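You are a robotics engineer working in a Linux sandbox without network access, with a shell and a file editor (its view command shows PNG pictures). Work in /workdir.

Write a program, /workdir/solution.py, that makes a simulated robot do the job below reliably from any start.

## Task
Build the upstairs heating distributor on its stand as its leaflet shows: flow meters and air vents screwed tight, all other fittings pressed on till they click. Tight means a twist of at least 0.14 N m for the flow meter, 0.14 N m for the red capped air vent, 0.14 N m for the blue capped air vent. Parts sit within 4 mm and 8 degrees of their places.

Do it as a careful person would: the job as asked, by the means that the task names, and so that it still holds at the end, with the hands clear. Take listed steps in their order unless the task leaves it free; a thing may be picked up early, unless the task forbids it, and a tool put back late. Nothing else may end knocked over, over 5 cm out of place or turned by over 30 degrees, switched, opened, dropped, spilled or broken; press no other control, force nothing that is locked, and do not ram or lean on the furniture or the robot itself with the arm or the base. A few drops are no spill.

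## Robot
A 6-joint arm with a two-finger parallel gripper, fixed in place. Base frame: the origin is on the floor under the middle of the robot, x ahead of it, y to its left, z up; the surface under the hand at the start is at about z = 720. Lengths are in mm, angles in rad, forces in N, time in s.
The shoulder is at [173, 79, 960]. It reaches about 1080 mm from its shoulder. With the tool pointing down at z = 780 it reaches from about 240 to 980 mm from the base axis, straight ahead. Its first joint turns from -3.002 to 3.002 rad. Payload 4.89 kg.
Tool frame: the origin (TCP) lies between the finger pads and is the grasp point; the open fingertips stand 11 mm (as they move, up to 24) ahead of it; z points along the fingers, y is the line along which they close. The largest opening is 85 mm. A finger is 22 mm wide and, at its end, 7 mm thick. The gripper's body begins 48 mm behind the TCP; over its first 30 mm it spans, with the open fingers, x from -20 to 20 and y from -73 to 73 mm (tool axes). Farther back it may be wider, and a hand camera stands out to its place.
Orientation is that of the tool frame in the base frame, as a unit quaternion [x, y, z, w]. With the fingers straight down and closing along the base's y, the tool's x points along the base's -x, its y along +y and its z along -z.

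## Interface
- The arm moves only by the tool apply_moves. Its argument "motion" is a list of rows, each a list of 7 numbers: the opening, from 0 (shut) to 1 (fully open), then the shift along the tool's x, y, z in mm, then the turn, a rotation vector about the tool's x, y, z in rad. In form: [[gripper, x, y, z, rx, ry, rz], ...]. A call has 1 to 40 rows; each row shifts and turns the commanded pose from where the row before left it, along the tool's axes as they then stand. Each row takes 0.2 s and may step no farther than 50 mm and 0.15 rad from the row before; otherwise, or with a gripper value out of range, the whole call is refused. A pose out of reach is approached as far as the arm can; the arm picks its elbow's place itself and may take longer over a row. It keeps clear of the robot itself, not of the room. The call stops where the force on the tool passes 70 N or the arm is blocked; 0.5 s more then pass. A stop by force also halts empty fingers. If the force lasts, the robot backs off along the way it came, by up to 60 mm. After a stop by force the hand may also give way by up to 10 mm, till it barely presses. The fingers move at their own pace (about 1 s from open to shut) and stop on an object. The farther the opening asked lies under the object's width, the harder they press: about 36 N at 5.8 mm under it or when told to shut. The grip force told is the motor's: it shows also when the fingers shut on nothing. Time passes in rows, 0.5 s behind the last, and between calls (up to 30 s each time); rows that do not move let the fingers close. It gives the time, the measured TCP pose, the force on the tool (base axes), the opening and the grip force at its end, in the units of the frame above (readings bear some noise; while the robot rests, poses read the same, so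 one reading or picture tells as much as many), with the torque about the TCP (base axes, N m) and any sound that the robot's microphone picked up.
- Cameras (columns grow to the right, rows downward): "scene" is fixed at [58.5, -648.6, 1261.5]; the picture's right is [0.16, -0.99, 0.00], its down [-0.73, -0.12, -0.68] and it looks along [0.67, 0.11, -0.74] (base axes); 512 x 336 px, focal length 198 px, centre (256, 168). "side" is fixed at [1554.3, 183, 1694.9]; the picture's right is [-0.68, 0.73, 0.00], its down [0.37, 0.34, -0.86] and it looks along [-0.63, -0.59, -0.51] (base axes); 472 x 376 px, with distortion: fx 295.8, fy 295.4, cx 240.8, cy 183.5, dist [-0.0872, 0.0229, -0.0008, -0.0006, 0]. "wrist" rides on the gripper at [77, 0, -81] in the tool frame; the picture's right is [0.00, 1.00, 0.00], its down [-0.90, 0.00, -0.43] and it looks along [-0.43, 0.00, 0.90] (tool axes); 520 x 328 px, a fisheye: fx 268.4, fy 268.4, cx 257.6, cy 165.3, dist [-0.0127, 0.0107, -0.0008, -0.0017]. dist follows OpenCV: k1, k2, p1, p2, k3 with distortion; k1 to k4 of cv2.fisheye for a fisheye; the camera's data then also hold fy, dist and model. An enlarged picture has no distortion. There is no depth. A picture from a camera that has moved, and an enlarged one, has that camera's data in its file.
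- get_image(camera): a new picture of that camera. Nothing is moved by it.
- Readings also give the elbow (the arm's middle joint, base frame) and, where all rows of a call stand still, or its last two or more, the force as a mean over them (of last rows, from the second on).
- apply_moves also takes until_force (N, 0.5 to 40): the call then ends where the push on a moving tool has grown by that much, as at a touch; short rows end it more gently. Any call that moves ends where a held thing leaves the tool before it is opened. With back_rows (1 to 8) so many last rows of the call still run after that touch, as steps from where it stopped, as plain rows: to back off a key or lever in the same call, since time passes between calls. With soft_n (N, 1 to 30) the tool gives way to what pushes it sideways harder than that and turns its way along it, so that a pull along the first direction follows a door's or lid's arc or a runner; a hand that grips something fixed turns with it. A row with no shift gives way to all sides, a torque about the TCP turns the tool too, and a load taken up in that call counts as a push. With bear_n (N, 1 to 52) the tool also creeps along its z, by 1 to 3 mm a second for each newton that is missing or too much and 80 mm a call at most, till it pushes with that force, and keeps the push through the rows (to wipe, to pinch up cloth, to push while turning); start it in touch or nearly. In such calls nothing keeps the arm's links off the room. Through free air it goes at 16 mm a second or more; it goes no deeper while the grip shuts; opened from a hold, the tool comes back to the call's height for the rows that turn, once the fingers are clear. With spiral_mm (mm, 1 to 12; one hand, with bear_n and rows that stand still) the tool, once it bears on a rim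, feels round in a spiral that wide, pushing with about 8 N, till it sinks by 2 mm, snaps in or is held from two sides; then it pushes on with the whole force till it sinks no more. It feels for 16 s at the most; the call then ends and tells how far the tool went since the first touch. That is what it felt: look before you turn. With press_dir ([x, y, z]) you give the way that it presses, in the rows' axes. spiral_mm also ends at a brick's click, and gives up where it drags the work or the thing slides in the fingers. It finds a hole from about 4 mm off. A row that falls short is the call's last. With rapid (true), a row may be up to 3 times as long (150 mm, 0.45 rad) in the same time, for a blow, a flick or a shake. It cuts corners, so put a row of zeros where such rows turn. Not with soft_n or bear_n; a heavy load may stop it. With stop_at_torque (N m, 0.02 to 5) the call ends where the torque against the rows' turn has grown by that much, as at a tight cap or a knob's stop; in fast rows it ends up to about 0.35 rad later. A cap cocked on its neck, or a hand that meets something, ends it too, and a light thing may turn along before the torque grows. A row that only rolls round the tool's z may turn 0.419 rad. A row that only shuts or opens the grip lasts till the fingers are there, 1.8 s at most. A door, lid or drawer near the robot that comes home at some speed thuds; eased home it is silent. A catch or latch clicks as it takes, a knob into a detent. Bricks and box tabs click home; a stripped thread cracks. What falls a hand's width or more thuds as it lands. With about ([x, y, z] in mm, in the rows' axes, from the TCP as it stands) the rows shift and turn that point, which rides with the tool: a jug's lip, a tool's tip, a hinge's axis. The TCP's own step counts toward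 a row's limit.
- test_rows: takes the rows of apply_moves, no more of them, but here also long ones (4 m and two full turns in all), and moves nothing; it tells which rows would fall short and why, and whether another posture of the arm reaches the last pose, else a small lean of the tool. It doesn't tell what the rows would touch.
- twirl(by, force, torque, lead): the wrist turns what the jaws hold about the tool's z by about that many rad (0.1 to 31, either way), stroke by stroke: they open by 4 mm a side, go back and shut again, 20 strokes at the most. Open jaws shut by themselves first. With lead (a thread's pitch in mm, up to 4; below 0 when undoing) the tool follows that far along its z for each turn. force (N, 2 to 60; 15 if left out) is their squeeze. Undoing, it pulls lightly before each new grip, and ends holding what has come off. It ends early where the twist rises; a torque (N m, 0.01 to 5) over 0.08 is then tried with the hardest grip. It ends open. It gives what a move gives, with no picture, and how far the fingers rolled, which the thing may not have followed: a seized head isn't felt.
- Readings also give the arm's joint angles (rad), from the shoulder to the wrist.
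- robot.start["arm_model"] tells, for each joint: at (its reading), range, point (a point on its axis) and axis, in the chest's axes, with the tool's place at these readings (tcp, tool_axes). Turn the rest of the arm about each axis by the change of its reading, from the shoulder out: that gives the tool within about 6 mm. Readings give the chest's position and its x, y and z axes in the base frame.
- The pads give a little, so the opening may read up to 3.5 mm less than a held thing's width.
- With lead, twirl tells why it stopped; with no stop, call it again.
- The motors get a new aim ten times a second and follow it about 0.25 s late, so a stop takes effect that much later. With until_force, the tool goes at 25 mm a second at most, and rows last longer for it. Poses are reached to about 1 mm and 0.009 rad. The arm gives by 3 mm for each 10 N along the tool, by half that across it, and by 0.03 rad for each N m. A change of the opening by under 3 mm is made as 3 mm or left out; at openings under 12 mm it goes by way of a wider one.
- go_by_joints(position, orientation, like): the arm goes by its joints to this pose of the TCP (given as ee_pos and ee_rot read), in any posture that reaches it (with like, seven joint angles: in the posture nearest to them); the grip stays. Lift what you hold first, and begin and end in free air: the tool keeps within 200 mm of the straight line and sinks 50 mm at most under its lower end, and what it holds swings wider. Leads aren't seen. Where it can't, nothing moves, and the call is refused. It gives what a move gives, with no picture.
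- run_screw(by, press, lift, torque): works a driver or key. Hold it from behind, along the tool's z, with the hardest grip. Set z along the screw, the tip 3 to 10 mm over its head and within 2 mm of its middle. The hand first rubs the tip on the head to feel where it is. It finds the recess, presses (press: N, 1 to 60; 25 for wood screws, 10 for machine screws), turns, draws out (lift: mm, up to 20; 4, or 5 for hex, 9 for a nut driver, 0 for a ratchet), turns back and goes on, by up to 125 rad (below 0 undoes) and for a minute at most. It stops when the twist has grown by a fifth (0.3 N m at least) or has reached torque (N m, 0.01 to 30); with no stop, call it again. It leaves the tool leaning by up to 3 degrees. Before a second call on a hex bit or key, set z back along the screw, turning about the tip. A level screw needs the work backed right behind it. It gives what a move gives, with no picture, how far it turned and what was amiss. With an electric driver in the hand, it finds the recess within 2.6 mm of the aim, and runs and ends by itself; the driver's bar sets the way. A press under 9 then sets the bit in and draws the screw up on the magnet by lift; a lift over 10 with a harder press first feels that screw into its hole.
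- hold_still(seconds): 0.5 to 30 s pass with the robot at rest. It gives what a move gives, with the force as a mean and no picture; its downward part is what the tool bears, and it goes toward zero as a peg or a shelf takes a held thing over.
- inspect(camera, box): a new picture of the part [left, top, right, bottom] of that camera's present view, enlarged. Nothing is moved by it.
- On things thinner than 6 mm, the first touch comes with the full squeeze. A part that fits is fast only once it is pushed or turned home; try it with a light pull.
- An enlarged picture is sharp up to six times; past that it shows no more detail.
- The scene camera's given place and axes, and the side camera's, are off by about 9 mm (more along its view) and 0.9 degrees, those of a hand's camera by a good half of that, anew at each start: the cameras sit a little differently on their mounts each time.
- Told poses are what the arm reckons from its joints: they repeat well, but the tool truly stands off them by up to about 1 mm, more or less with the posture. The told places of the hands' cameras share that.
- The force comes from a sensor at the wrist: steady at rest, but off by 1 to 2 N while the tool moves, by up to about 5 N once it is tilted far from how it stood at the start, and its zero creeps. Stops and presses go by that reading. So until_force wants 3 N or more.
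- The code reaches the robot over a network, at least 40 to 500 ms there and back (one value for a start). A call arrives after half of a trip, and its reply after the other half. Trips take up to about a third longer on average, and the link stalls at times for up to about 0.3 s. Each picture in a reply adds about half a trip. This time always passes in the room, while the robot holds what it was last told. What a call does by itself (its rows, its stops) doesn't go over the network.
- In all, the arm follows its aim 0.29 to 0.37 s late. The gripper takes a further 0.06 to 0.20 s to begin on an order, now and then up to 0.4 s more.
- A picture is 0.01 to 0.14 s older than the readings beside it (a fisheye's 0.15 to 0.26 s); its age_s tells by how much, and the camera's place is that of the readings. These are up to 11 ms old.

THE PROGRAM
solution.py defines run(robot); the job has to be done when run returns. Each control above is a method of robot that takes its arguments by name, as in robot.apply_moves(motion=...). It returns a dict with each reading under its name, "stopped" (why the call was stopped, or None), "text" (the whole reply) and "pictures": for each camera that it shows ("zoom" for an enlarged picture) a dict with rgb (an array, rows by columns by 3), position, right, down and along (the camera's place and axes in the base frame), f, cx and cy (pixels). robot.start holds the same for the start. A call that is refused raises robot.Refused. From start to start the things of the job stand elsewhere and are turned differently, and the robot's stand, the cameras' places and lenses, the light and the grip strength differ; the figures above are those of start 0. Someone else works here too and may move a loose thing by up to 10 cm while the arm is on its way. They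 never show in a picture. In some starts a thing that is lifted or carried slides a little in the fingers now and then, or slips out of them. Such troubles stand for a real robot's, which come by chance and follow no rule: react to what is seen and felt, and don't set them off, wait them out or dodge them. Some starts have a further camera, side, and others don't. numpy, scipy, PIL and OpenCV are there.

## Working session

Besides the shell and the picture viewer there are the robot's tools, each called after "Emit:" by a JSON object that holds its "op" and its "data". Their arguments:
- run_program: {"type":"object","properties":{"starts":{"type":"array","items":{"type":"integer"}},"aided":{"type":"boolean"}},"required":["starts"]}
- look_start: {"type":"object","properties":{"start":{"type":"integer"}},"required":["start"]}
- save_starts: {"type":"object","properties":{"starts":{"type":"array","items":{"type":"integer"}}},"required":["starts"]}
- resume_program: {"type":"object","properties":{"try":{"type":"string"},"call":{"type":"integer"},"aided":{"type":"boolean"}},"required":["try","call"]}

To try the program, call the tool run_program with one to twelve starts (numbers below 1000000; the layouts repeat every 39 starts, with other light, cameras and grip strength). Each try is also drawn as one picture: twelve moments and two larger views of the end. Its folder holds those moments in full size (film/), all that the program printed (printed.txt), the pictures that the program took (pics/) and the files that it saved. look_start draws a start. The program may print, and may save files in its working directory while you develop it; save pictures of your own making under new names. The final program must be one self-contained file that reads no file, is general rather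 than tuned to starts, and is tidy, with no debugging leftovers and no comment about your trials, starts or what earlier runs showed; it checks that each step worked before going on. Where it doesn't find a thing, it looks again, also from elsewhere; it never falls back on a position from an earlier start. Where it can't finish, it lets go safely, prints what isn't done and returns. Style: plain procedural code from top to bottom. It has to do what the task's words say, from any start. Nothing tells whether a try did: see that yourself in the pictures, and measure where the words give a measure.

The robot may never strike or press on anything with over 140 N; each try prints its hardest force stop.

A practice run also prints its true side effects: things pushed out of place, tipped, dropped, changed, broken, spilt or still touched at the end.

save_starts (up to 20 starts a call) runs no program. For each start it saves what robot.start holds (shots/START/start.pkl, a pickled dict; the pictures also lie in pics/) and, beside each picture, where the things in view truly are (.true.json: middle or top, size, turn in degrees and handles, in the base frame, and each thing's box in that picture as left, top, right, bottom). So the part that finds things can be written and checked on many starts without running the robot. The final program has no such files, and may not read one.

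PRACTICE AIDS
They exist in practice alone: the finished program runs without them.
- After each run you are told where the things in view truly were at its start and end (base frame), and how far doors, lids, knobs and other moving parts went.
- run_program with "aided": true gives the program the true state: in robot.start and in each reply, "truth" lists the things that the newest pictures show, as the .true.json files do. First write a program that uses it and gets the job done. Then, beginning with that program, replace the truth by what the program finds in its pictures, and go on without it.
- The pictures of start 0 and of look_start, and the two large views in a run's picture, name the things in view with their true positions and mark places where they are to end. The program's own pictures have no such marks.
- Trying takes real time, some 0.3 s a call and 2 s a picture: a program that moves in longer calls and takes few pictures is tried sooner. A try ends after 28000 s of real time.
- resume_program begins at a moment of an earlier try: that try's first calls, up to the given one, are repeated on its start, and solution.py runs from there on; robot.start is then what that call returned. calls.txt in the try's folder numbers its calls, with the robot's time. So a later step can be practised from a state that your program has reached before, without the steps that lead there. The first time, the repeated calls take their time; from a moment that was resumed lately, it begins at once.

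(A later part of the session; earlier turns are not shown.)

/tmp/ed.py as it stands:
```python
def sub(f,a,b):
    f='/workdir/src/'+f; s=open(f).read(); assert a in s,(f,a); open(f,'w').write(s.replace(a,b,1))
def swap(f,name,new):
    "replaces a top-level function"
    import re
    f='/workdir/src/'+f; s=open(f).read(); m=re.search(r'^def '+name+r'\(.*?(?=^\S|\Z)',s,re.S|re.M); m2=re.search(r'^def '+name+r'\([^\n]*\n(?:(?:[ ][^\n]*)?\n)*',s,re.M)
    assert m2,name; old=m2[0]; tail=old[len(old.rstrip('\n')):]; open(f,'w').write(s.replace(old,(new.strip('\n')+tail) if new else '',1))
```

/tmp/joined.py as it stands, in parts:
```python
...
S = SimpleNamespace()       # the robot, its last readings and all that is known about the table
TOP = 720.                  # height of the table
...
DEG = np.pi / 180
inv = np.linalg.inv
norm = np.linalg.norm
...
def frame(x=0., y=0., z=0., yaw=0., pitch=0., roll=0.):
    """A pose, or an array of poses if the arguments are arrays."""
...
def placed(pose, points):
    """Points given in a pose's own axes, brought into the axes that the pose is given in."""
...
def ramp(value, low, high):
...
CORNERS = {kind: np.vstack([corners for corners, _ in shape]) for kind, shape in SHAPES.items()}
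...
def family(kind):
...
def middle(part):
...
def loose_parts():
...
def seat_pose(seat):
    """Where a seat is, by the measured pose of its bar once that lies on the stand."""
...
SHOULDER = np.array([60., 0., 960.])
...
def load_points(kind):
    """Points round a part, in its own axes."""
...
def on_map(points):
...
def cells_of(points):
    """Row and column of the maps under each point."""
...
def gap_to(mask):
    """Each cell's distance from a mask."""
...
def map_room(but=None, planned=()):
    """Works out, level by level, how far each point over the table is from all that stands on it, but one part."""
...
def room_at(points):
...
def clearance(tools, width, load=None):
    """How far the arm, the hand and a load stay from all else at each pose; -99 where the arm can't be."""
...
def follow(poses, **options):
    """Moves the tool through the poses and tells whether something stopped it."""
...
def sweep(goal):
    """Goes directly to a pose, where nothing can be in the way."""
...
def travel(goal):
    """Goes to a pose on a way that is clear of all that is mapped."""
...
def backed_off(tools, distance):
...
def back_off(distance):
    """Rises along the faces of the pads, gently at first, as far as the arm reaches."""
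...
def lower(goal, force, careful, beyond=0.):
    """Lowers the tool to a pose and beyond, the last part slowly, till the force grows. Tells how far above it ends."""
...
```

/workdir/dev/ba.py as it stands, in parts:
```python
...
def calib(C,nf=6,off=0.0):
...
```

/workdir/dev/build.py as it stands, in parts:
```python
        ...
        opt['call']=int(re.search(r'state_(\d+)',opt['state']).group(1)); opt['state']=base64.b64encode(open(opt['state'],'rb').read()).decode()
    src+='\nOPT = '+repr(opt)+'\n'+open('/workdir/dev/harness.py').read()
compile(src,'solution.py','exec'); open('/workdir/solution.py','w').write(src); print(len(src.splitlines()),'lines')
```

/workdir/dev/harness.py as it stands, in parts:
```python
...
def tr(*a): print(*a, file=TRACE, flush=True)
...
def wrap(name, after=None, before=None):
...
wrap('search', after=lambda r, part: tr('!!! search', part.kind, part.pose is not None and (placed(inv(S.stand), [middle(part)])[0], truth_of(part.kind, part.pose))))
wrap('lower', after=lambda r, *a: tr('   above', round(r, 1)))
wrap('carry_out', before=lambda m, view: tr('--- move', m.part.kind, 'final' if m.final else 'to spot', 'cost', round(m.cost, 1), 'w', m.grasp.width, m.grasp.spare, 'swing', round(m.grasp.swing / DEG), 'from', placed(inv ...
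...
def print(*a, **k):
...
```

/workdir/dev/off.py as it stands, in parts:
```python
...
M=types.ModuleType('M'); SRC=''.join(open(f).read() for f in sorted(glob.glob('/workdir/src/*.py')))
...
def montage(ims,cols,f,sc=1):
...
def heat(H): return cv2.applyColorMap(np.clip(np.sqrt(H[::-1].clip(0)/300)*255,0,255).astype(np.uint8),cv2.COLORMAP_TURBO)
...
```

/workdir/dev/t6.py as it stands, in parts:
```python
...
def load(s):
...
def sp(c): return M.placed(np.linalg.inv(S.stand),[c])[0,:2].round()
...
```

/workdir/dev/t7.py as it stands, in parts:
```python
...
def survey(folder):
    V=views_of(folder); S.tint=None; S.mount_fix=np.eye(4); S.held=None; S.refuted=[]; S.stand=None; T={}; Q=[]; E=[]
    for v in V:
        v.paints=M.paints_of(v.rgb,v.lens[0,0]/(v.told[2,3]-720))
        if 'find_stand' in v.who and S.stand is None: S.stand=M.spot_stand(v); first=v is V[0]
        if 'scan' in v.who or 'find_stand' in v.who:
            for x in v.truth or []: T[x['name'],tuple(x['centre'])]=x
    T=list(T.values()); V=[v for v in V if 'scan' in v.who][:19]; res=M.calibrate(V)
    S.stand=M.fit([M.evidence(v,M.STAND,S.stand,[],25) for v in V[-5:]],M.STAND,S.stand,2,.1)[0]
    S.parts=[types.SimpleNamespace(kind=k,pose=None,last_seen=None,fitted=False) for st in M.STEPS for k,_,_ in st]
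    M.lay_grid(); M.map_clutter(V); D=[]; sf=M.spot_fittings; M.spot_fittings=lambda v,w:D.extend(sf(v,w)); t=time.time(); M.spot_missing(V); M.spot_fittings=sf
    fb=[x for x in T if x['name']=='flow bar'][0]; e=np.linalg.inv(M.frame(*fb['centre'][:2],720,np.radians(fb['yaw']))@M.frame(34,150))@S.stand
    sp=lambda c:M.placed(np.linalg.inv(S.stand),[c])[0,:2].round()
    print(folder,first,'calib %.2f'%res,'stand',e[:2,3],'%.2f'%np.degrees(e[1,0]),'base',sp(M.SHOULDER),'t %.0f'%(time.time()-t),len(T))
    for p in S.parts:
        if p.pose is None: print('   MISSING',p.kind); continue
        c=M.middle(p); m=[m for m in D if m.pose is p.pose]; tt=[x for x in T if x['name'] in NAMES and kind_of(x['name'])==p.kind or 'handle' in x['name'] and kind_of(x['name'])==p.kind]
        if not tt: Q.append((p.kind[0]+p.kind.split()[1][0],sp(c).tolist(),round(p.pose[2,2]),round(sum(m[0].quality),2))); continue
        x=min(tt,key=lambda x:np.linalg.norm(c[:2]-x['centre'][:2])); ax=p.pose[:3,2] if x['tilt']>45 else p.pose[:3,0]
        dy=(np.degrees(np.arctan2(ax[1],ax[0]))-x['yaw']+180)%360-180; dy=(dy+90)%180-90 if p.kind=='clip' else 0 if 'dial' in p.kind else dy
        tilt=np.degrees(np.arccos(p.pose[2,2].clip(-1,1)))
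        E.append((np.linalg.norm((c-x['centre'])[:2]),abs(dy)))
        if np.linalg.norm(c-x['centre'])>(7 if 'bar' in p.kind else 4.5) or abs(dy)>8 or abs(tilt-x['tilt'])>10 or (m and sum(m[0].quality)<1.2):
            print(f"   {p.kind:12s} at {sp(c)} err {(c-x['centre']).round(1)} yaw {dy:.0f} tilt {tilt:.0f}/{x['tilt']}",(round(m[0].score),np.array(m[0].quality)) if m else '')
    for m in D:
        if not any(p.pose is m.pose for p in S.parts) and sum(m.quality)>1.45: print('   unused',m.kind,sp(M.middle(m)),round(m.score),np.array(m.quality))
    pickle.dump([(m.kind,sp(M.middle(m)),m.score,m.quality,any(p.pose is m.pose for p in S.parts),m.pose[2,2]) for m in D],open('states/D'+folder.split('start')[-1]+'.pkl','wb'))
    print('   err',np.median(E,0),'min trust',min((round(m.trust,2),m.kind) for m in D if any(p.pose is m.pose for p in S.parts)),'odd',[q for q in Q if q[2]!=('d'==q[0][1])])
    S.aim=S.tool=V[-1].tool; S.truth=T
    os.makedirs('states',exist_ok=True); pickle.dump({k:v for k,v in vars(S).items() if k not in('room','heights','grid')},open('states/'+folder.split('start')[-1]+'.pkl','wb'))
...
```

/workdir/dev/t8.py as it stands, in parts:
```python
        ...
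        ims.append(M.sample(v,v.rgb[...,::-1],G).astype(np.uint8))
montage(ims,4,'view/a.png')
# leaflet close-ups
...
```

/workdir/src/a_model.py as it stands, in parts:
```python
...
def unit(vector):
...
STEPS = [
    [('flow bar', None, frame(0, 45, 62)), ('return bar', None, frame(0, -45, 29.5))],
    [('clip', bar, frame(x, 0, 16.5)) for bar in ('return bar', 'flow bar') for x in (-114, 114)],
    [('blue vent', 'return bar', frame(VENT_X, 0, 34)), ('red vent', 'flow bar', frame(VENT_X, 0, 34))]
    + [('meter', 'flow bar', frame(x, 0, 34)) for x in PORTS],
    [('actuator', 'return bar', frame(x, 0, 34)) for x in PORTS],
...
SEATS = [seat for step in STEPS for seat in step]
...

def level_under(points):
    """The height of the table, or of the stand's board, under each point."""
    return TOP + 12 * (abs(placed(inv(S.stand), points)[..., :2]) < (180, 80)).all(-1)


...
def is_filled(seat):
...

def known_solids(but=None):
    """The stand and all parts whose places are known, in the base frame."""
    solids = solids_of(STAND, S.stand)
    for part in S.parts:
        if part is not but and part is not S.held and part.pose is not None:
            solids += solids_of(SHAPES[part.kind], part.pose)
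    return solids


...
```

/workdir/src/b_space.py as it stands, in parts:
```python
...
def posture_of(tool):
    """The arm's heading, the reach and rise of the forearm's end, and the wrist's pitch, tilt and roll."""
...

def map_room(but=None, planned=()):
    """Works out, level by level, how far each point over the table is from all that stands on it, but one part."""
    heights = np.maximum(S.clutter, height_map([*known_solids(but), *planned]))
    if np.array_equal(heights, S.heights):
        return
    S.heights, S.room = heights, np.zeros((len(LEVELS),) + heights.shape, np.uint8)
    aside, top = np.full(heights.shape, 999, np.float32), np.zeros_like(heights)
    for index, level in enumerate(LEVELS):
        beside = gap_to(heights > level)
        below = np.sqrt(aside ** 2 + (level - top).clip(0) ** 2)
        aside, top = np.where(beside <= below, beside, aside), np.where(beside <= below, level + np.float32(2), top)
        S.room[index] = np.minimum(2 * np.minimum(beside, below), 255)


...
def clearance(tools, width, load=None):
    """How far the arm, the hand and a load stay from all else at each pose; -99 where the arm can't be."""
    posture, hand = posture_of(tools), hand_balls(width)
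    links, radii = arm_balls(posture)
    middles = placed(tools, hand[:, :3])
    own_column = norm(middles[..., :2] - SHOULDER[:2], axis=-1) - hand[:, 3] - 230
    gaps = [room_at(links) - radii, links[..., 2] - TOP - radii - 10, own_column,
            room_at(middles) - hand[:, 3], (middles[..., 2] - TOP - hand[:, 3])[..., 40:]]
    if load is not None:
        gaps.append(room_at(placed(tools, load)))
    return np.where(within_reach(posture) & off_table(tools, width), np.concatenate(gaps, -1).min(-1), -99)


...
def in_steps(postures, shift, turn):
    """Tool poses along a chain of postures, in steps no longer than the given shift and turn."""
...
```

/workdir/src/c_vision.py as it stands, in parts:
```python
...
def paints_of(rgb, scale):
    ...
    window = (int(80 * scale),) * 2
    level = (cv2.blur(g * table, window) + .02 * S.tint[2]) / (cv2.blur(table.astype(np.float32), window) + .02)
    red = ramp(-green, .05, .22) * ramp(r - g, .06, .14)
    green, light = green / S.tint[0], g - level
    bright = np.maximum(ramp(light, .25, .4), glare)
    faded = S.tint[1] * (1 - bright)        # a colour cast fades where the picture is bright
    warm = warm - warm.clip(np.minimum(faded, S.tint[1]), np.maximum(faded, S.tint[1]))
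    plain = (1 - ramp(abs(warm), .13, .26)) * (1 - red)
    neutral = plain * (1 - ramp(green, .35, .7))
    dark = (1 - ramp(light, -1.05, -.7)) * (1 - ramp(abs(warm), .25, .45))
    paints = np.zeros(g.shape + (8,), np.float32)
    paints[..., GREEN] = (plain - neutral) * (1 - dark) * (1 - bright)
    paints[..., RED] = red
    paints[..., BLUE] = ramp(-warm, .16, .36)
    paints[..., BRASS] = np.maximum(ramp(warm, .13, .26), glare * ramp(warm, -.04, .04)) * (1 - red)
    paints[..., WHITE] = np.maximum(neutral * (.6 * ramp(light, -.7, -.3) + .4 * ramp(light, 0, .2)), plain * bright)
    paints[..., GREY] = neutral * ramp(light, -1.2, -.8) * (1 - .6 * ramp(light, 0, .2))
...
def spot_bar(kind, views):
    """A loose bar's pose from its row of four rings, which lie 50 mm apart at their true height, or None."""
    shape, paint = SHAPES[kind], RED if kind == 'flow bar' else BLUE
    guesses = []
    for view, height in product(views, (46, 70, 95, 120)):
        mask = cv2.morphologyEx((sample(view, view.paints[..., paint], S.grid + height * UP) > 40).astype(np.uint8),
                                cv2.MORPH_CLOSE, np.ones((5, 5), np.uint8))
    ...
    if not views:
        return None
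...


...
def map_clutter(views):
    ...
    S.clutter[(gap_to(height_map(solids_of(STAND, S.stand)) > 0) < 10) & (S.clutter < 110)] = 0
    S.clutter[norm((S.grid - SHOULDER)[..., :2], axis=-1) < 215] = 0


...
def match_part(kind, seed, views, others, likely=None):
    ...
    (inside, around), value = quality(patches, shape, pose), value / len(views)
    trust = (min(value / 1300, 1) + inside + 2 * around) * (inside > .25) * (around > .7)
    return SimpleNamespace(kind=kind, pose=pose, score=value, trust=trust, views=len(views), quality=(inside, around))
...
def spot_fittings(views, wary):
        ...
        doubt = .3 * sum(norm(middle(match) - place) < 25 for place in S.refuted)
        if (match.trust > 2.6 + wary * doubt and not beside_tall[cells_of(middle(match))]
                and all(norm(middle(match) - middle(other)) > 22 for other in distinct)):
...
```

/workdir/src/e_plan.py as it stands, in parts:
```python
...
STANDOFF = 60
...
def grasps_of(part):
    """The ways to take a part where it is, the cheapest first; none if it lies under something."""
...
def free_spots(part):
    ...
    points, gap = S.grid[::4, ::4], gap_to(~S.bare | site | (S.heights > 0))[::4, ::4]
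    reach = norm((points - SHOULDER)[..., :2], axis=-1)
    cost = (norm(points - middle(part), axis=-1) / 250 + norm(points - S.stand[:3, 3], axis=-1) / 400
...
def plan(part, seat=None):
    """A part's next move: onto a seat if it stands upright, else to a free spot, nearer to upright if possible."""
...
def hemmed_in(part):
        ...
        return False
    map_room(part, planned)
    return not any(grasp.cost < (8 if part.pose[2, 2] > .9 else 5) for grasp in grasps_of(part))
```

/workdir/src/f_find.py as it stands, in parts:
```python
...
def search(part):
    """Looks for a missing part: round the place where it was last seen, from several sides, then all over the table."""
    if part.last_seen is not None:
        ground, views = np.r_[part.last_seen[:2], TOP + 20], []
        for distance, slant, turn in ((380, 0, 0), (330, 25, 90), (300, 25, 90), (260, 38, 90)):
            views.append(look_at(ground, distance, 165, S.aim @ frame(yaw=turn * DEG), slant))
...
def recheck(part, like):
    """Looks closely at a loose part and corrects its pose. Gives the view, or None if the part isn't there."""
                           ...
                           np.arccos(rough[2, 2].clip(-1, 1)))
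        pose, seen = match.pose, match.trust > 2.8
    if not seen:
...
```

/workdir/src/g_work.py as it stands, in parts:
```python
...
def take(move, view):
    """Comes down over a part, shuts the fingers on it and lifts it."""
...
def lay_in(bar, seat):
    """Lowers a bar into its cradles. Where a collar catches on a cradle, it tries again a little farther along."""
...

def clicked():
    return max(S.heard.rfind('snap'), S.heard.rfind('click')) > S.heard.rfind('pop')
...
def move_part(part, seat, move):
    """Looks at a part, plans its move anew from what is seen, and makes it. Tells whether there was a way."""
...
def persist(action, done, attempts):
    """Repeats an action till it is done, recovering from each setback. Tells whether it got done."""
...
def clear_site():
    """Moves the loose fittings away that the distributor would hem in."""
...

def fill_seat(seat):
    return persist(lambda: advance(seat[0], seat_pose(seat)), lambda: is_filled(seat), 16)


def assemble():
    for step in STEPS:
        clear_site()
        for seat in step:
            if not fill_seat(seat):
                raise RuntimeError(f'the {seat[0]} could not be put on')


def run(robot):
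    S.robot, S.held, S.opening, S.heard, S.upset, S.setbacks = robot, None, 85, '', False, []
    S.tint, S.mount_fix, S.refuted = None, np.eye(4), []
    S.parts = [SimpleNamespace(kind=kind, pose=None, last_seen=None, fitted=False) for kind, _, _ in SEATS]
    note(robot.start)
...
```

```bash
cd /workdir; python - <<'E'
import sys; sys.path.insert(0,'/workdir/dev')
from ed import *
sub('c_vision.py',"ramp(green, .35, .7)","ramp(green - .15 * ramp(-light, .1, .4), .35, .7)")
sub('c_vision.py',"trust = (min(value / 1300, 1) + inside + 2 * around) * (inside > .25) * (around > .7)","trust = (min(value / 1300, 1) + inside + 4 * around - 2) * (inside > .2) * (around > .7)")
sub('c_vision.py',"match.trust > 2.6 + wary","match.trust > 2.5 + wary")
sub('f_find.py',"match.trust > 2.8","match.trust > 2.6")
s=open('/workdir/dev/t7.py').read()
s=s.replace("sum(m.quality)>1.45: print('   unused',m.kind,sp(M.middle(m)),round(m.score),np.array(m.quality))","m.trust>2.3: print('   unused',m.kind,sp(M.middle(m)),round(m.trust,2))").replace("abs(dy)>8 or","min(abs(dy),abs(abs(dy)-90) if x['tilt']>45 else 99)>9 or")
open('/workdir/dev/t7.py','w').write(s)
E
cat > dev/reg.sh <<'E'
cd /workdir; (python dev/t7.py runs/022_start{35,37,17,20,21} runs/014_start{1,10,11} runs/017_start{4,6} > /tmp/o1.txt &  python dev/t7.py runs/019_start{0,2,3,8,9,13} runs/014_start5 runs/022_start{29,23,30} > /tmp/o2.txt; wait) 2>&1 | tail -3; cat /tmp/o1.txt /tmp/o2.txt | sed 's/np.float64//g; s/True calib.*//; s/runs.//; s/odd \[\]//; s/err \[[^]]*\] min trust//' | cut -c1-150 | tr '\n' ' ' | sed 's/ 0\([12]\)/\n0\1/g; s/  */ /g'
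E
bash dev/reg.sh
```

```text
022_start35 unused red handle [ 451. -208.] 2.66 unused red handle [ 451. -138.] 2.7 ((3.09), 'clip') 
022_start37 unused red handle [ 451. -207.] 2.57 unused red handle [ 451. -149.] 2.63 ((3.21), 'clip') 
022_start17 unused red handle [ 450. -207.] 2.56 unused red handle [ 456. -138.] 2.73 ((3.35), 'meter') 
022_start20 unused red handle [ 451. -208.] 2.68 unused red handle [ 450. -137.] 2.77 ((3.15), 'clip') 
022_start21 unused red handle [ 457. -208.] 2.67 unused red handle [ 452. -138.] 2.71 ((2.9), 'clip') 
014_start1 unused red handle [ 457. -209.] 2.56 unused red handle [ 451. -150.] 2.62 ((3.19), 'blue vent') 
014_start10 unused red handle [ 455. -215.] 2.52 unused red handle [ 449. -139.] 2.65 ((3.04), 'meter') 
014_start11 unused red handle [ 456. -209.] 2.6 unused red handle [ 457. -139.] 2.77 ((3.37), 'meter') 
017_start4 unused red handle [ 450. -209.] 2.74 unused red handle [ 450. -150.] 2.79 ((3.38), 'clip') 
017_start6 unused red handle [ 451. -208.] 2.58 unused red handle [ 450. -139.] 2.66 ((3.5), 'blue vent') 
019_start0 unused red handle [ 450. -208.] 2.57 unused red handle [ 450. -140.] 2.64 ((3.28), 'clip') 
019_start2 unused red handle [ 451. -208.] 2.65 unused red handle [ 457. -139.] 2.78 ((3.44), 'clip') 
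019_start3 unused red handle [ 451. -207.] 2.59 unused red handle [ 457. -151.] 2.68 ((3.29), 'clip') 
019_start8 unused red handle [ 452. -206.] 2.58 unused red handle [ 458. -150.] 2.69 ((3.43), 'clip') odd [('rh', [-242.0, 92.0], 1, (1.79))]
019_start9 unused red handle [ 451. -209.] 2.62 unused red handle [ 458. -150.] 2.75 ((3.25), 'red dial') 
019_start13 unused red handle [ 450. -207.] 2.51 unused red handle [ 457. -138.] 2.75 ((3.21), 'red dial') 
014_start5 unused red handle [ 452. -207.] 2.6 unused red handle [ 452. -149.] 2.66 ((3.12), 'clip') 
022_start29 unused red handle [ 443. -128.] 2.56 unused red handle [ 451. -209.] 2.52 ((2.79), 'meter') 
022_start23 unused red handle [ 450. -207.] 2.63 unused red handle [ 450. -148.] 2.73 ((3.39), 'blue vent') 
022_start30 unused red handle [ 452. -206.] 2.66 unused red handle [ 457. -138.] 2.78 ((3.59), 'meter') 
```

```bash
cd /workdir; cat >> src/e_plan.py <<'E'


def far_parts():
    """The loose fittings that lie so far off that the arm gets no good hold of them, the nearest first."""
    found = []
    for part in sorted(loose_parts(), key=distance_out):
        if distance_out(part) > 960 and family(part.kind) != 'bar':
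            map_room(part)
            found += [] if any(grasp.cost < 12 for grasp in grasps_of(part)) else [part]
    return found


def distance_out(part):
    return norm((middle(part) - SHOULDER)[:2])


def best_stroke(part, hold):
    """The best way to draw a fitting nearer with the side of a held bar, which dips its far end beside it.

    Gives the cost, and the tool's poses from the stroke's start to its end."""
    slants = np.r_[-70:-19:10, 20:71:10] * DEG
    slant, veer, dip, end = (a.ravel() for a in np.meshgrid(slants, (0, 20 * DEG), (9 * DEG, 16 * DEG), (-242, 174)))
    side, centre = np.sign(slant), middle(part)
    yaw = np.arctan2(*(centre - SHOULDER)[1::-1]) + slant
    bar = frame(*centre[:2], TOP, yaw) @ frame(34, -52 * side, 4, 0, dip) @ frame(yaw=np.pi * (end < 0)) @ frame(-end)
    length = np.minimum((distance_out(part) - 950).clip(40) / np.sin(abs(slant) + veer), 150)
    way = frame(yaw=yaw + side * (np.pi / 2 + veer))[:, :3, 0]
    shares = np.linspace(0, 1, 7)[:, None, None]
    tools = frame(*np.moveaxis(shares * (length[:, None] + 18) * way, -1, 0)) @ bar @ inv(hold)
    gaps = clearance(np.concatenate([tools, backed_off(tools[[0, -1]], STANDOFF)]), 32, placed(hold, load_points('flow bar'))).min(0)
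    track = centre + shares[2:] * length[:, None] * way
    room = np.minimum(room_at(track), gap_to(~S.table)[cells_of(track)]).min(0)
    cost = (6 * (1 - ramp(gaps, 0, 15)) ** 2 + 8 * (1 - ramp(room, 15, 45)) ** 2 + length / 50 + 5 * dip + 2 * veer
            + (norm((track[-1] - SHOULDER)[:, :2], axis=1) - 960).clip(0) / 5)
    cost[(gaps < 2) | (room < 15)] = np.inf
    return cost.min(), tools[:, cost.argmin()]
E
cat > /tmp/a.py <<'E'
import sys; sys.path.insert(0,'dev')
from t6 import *
ims=[]
for s in '13 17 20 21 23 29 30 35 37'.split():
    load(s); t=time.time()
    for p,seat in zip(S.parts[:2],M.SEATS):
        q=M.placed(np.linalg.inv(p.pose),S.grid); S.clutter[(abs(q[...,1])<32)&(q[...,0]>-260)&(q[...,0]<195)&(abs(abs(q[...,0])-102)>14)&(S.clutter<70)]=0
        p.pose=M.seat_pose(seat); p.fitted=True
    far=M.far_parts(); M.map_room(); im=heat(S.heights); px=lambda P:(M.on_map(P)*(1,-1)+(0,im.shape[0]-1)).astype(np.int32)
    bar=S.parts[1]; M.map_room(bar); G=[g for g in M.grasps_of(bar) if g.swing<46*M.DEG and g.cost<8]; S.held=bar
    out=f'{s} grasps {len(G)}'
    for p in far:
        M.map_room(p); R=[M.best_stroke(p,np.linalg.inv(g.pose)) for g in G]; c=np.array([r[0]+g.cost for r,g in zip(R,G)]); k=c.argmin()
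        out+=f' | {p.kind} r{M.distance_out(p):.0f} ok {np.isfinite(c).sum()} best {c[k]:.1f} sw{G[k].swing/M.DEG:.0f}'
        if np.isfinite(c[k]):
            for T,col in zip(R[k][1][[0,-1]],((255,255,255),(255,0,255))): cv2.polylines(im,[cv2.convexHull(px(M.placed(T@np.linalg.inv(G[k].pose),M.CORNERS['flow bar'])))],True,col)
    print(out,'t',round(time.time()-t)); cv2.putText(im,s,(125,140),0,.7,(255,255,255)); ims.append(im[120:340,100:500])
montage(ims,3,'view/a.png',1.2)
E
python /tmp/a.py
```

```text
13 grasps 47 | actuator r1043 ok 0 best inf sw0 t 2
17 grasps 47 | meter r977 ok 0 best inf sw0 | actuator r1026 ok 27 best 5.6 sw38 | actuator r1031 ok 0 best inf sw0 t 4
20 grasps 47 | red vent r1000 ok 27 best 6.7 sw22 | meter r1041 ok 11 best 7.1 sw45 t 3
21 grasps 47 | meter r1007 ok 35 best 11.0 sw45 t 2
23 grasps 47 | actuator r1021 ok 27 best 8.7 sw30 t 2
29 grasps 47 | blue vent r1001 ok 43 best 4.3 sw30 t 2
30 grasps 47 | actuator r1014 ok 27 best 6.0 sw30 t 2
35 grasps 47 | actuator r1014 ok 27 best 4.1 sw22 t 2
37 grasps 47 | meter r1015 ok 19 best 15.8 sw30 | actuator r1050 ok 0 best inf sw0 t 3
```

View /workdir/view/a.png

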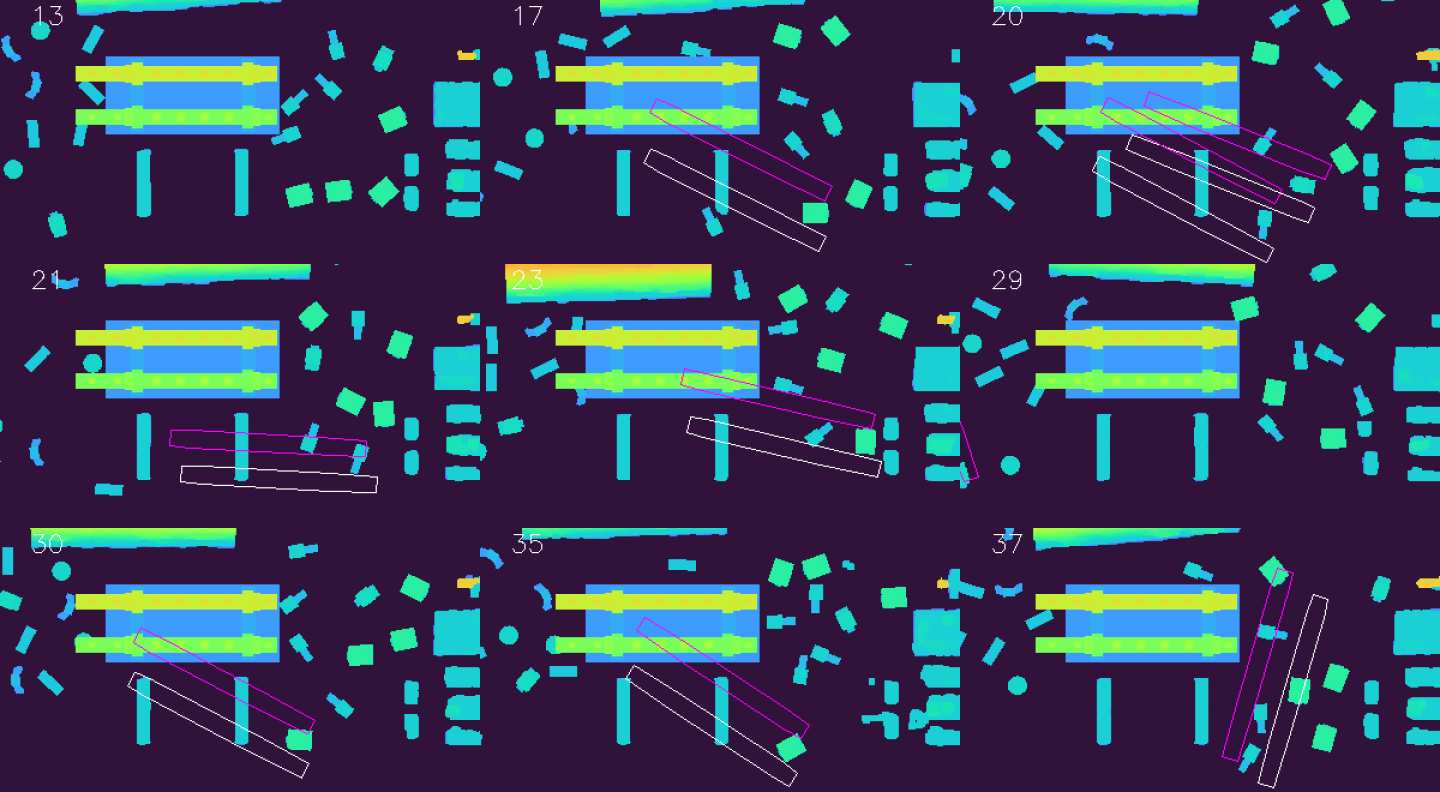

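```bash
cd /workdir; python - <<'E'
import sys; sys.path.insert(0,'/workdir/dev')
from ed import *
sub('a_model.py','''def known_solids(but=None):
    """The stand and all parts whose places are known, in the base frame."""''','''def known_solids(*but):
    """The stand and the parts whose places are known, but for some, in the base frame."""''')
sub('a_model.py',"if part is not but and part is not S.held and part.pose is not None:","if part.pose is not None and not any(part is other for other in (S.held, *but)):")
sub('b_space.py','def map_room(but=None, planned=()):','def map_room(*but, planned=()):')
sub('b_space.py','but one part."""','but some parts."""')
sub('b_space.py','known_solids(but)','known_solids(*but)')
sub('e_plan.py','map_room(part, planned)','map_room(part, planned=planned)')
swap('e_plan.py','distance_out','')
sub('a_model.py','''def level_under(''','''def distance_out(points):
    """How far each point is from the arm's first axis."""
    return norm((points - SHOULDER)[..., :2], axis=-1)


def level_under(''')
sub('e_plan.py',"    reach = norm((points - SHOULDER)[..., :2], axis=-1)","    reach = distance_out(points)")
sub('c_vision.py',"S.clutter[norm((S.grid - SHOULDER)[..., :2], axis=-1) < 215] = 0","S.clutter[distance_out(S.grid) < 215] = 0")
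sub('b_space.py',"own_column = norm(middles[..., :2] - SHOULDER[:2], axis=-1) - hand[:, 3] - 230","own_column = distance_out(middles) - hand[:, 3] - 230")
swap('e_plan.py','far_parts','''
def out_of_reach(part):
    """Whether a loose fitting lies so far off that the arm gets no good hold of it."""
    if family(part.kind) == 'bar' or distance_out(middle(part)) < 950:
        return False
    map_room(part)
    return not any(grasp.cost < 12 for grasp in grasps_of(part))
''')
swap('e_plan.py','best_stroke','''
def best_stroke(part, hold):
    """The best way to draw a fitting nearer with the side of a held bar, whose far end dips down beside it."""
    slants, centre = np.r_[-70:-19:10, 20:71:10] * DEG, middle(part)
    options = np.meshgrid(slants, (0, 20 * DEG), np.array([9, 16, 24]) * DEG, (-242, 174), (55, 85, 115, 150))
    slant, veer, dip, end, length = (a.ravel() for a in options)
    side, yaw = np.sign(slant), np.arctan2(*(centre - SHOULDER)[1::-1]) + slant
    bar = (frame(*centre[:2], TOP, yaw) @ frame(42 - 45 * dip, -52 * side, 4, 0, dip)
           @ frame(yaw=np.pi * (end < 0)) @ frame(-end))
    way, shares = frame(yaw=yaw + side * (np.pi / 2 + veer))[:, :3, 0], np.linspace(0, 1, 7)[:, None, None]
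    tools = frame(*np.moveaxis(shares * (length[:, None] + 18) * way, -1, 0)) @ bar @ inv(hold)
    load = placed(hold, load_points('return bar'))
    gaps = clearance(np.concatenate([tools, backed_off(tools[[0, -1]], STANDOFF)]), 32, load).min(0)
    track = centre + shares[2:] * length[:, None] * way
    room = np.minimum(room_at(track), gap_to(~S.table)[cells_of(track)]).min(0)
    cost = (6 * (1 - ramp(gaps, 0, 15)) ** 2 + 8 * (1 - ramp(room, 15, 45)) ** 2 + length / 50 + 15 * dip ** 2 + 2 * veer
            + (distance_out(track[-1]) - 945).clip(0) / 5)
    cost[(gaps < 2) | (room < 15)] = np.inf
    return SimpleNamespace(cost=cost.min(), tools=tools[:, cost.argmin()], end=track[-1, cost.argmin()])


def plan_raking(bar, part):
    """The best way to take a bar out of its cradles to draw a fitting nearer with it, or None."""
    map_room(bar)
    grasps = {(grasp.pose[0, 2].round(2), grasp.pose[1, 1].round()): grasp for grasp in grasps_of(bar)[::-1]
              if grasp.swing < 46 * DEG and grasp.cost < 8}
    map_room(bar, part)
    moves = [SimpleNamespace(part=bar, grasp=grasp, cost=grasp.cost + best_stroke(part, inv(grasp.pose)).cost)
             for grasp in grasps.values()]
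    return min((move for move in moves if move.cost < np.inf), key=lambda move: move.cost, default=None)
''')
sub('g_work.py','''def clicked():''','''def rake(part):
    """Draws a fitting nearer with the bar in the hand, if there is a clear stroke. It then has to be found again."""
    map_room(part)
    stroke = best_stroke(part, S.hold)
    if stroke.cost < np.inf:
        travel(backed_off(stroke.tools[0], STANDOFF))
        if lower(stroke.tools[0], 6, 6) < 3:
            part.pose, part.last_seen = None, stroke.end
            follow(in_steps(posture_of(stroke.tools), 5, .1), until_force=6)
            sweep(frame(*8 * unit(stroke.tools[0] - stroke.tools[-1])[:3, 3]) @ S.aim)
        back_off(STANDOFF)


def clicked():''')
sub('g_work.py',"unit(stroke.tools[0] - stroke.tools[-1])[:3, 3]","unit((stroke.tools[0] - stroke.tools[-1])[:3, 3])")
swap('g_work.py','advance','''
def mislaid():
    """The parts that have gone from where they were last seen and haven't been looked for yet."""
    return [part for part in S.parts if part.pose is None and part.last_seen is not None]


def make_room(part, radius):
    """Moves the nearest loose fitting round a part away. Tells whether there was one that could be moved."""
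    others = sorted(loose_parts(), key=lambda other: norm(middle(other) - middle(part)))[1:]
    for other in [other for other in others if norm(middle(other) - middle(part)) < radius]:
        move = plan(other)
        if move and move_part(other, None, move):
            return True
    return False


def advance(seat):
    """Does the next thing that it takes to fill a seat."""
    kind, pose = seat[0], seat_pose(seat)
    loose = [part for part in loose_parts() if part.kind == kind]
    if mislaid() or not loose:
        search((mislaid() + [part for part in S.parts if part.kind == kind and part.pose is None])[0])
        return
    options = [(part, plan(part, pose)) for part in loose]
    part, move = min(options, key=lambda option: option[1].cost if option[1] else np.inf)
    if not move_part(part, pose, move) and not make_room(part, 130):
        raise RuntimeError(f'the fingers find no way to the {kind}')


def draw_in():
    """Does the next thing that it takes to get all fittings within reach, with the return bar as a rake."""
    bar, seat = S.parts[1], SEATS[1]
    if mislaid() or not bar.fitted:
        advance(seat)
        return
    far = sorted(filter(out_of_reach, loose_parts()), key=lambda part: distance_out(middle(part)))
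    if not recheck(far[0], None) or not out_of_reach(far[0]):
        return
    move = plan_raking(bar, far[0])
    if (move is None or move.cost > 8) and make_room(far[0], 170):
        return
    move = move or next(filter(None, (plan_raking(bar, part) for part in far[1:])), None)
    if move is None:
        raise RuntimeError(f'the {far[0].kind} is out of reach')
    bar.fitted = False
    view = recheck(bar, bar.pose @ move.grasp.pose)
    if view:
        take(move, view)
        for part in far:
            rake(part)
        lay_in(bar, seat_pose(seat))
''')
swap('g_work.py','fill_seat','''
def fill_seat(seat):
    if not persist(lambda: advance(seat), lambda: is_filled(seat), 16):
        raise RuntimeError(f'the {seat[0]} could not be put on')
''')
swap('g_work.py','assemble','''
def assemble():
    clear_site()
    for seat in STEPS[0]:
        fill_seat(seat)
    persist(draw_in, lambda: S.parts[1].fitted and not mislaid() and not any(map(out_of_reach, loose_parts())), 20)
    fill_seat(SEATS[1])
    for step in STEPS[1:]:
        clear_site()
        for seat in step:
            fill_seat(seat)
''')
sub('f_find.py','''    if part.last_seen is not None:
        ground, views = np.r_[part.last_seen[:2], TOP + 20], []
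''','''    if part.last_seen is not None:
        ground, views, part.last_seen = np.r_[part.last_seen[:2], TOP + 20], [], None
''')
s=open('/workdir/dev/harness.py').read()
s=s.replace("wrap('lower',","wrap('draw_in', before=checkpoint)\nwrap('rake', before=lambda p: tr('--- rake', p.kind, placed(inv(S.stand), [middle(p)])[0], round(distance_out(middle(p)))), after=lambda r, p: tr('--- raked to', placed(inv(S.stand), [p.last_seen])[0], p.pose is None))\nwrap('lower',")
open('/workdir/dev/harness.py','w').write(s)
E
cat > /tmp/a.py <<'E'
import sys; sys.path.insert(0,'dev')
from t6 import *
def fake_move(p,seat,m):
    m=M.plan(p,seat); print(f'  move {p.kind} {sp(M.middle(p))} -> {sp(m.goal[:3,3])} c{m.cost:.0f}',end=''); p.pose=m.goal; return True
def fake_take(m,v): S.held,S.hold=m.part,np.linalg.inv(m.grasp.pose); print(f'  take sw{m.grasp.swing/M.DEG:.0f} c{m.cost:.1f}',end='')
def fake_rake(p):
    M.map_room(p); k=M.best_stroke(p,S.hold); print(f'  rake {p.kind} r{M.distance_out(M.middle(p)):.0f} c{k.cost:.1f}->{M.distance_out(k.end):.0f}',end='')
    if k.cost<np.inf: p.pose=M.frame(*(k.end-M.middle(p)))@p.pose
def fake_lay(b,s): S.held=None; b.fitted=True
M.move_part,M.take,M.rake,M.lay_in=fake_move,fake_take,fake_rake,fake_lay; M.recheck=lambda p,l:True
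for s in sys.argv[1:]:
    load(s); t=time.time(); print(s,end=':')
    for p,seat in zip(S.parts[:2],M.SEATS):
        q=M.placed(np.linalg.inv(p.pose),S.grid); S.clutter[(abs(q[...,1])<32)&(q[...,0]>-260)&(q[...,0]<195)&(abs(abs(q[...,0])-102)>14)&(S.clutter<70)]=0
        p.pose=M.seat_pose(seat); p.fitted=True
    for k in range(8):
        if not any(map(M.out_of_reach,M.loose_parts())): print(' DONE',end=''); break
        try: M.draw_in()
        except RuntimeError as e: print(' !!',e,end=''); break
    print(' t',round(time.time()-t))
E
cp /tmp/a.py dev/t10.py; python dev/t10.py 13 17 20 21 > /tmp/o1.txt 2>&1 & python dev/t10.py 23 29 30 35 37 2>&1; wait; cat /tmp/o1.txt
```

```text
23:  take sw30 c7.3  rake actuator r1021 c6.3->936 DONE t 5
29:  take sw22 c5.1  rake blue vent r1001 c4.8->953 DONE t 5
30:  take sw30 c6.7  rake actuator r1014 c5.7->941 DONE t 5
35:  take sw30 c4.5  rake actuator r1014 c3.6->942 DONE t 4
37:  move meter [ 225. -198.] -> [373. 116.] c32  take sw22 c6.5  rake meter r1015 c6.2->945  rake actuator r1050 cinf->999  move actuator [ 306. -142.] -> [270. 226.] c37  move meter [ 250. -179.] -> [345. 255.] c35  move actuator [ 383. -113.] -> [340. -10.] c19  take sw30 c6.5  rake actuator r1050 c5.5->940 DONE t 29
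13:  move actuator [ 305. -199.] -> [267. 236.] c45  move actuator [419. -50.] -> [344. 183.] c35  take sw38 c6.7  rake actuator r1043 c5.0->946 DONE t 16
17:  take sw38 c7.0  rake meter r977 cinf->926  rake actuator r1026 c5.2->953  rake actuator r1031 c23.7->1005  take sw38 c14.0  rake meter r977 cinf->926  rake actuator r1005 c12.3->932 !! the meter is out of reach t 22
20:  take sw22 c5.9  rake red vent r1000 c5.6->937  rake meter r1041 c12.1->978 DONE t 6
21:  move actuator [ 399. -115.] -> [401. 193.] c39  move meter [ 247. -163.] -> [-340.  100.] c15  take sw22 c6.5  rake meter r1007 c6.2->960 DONE t 14
```

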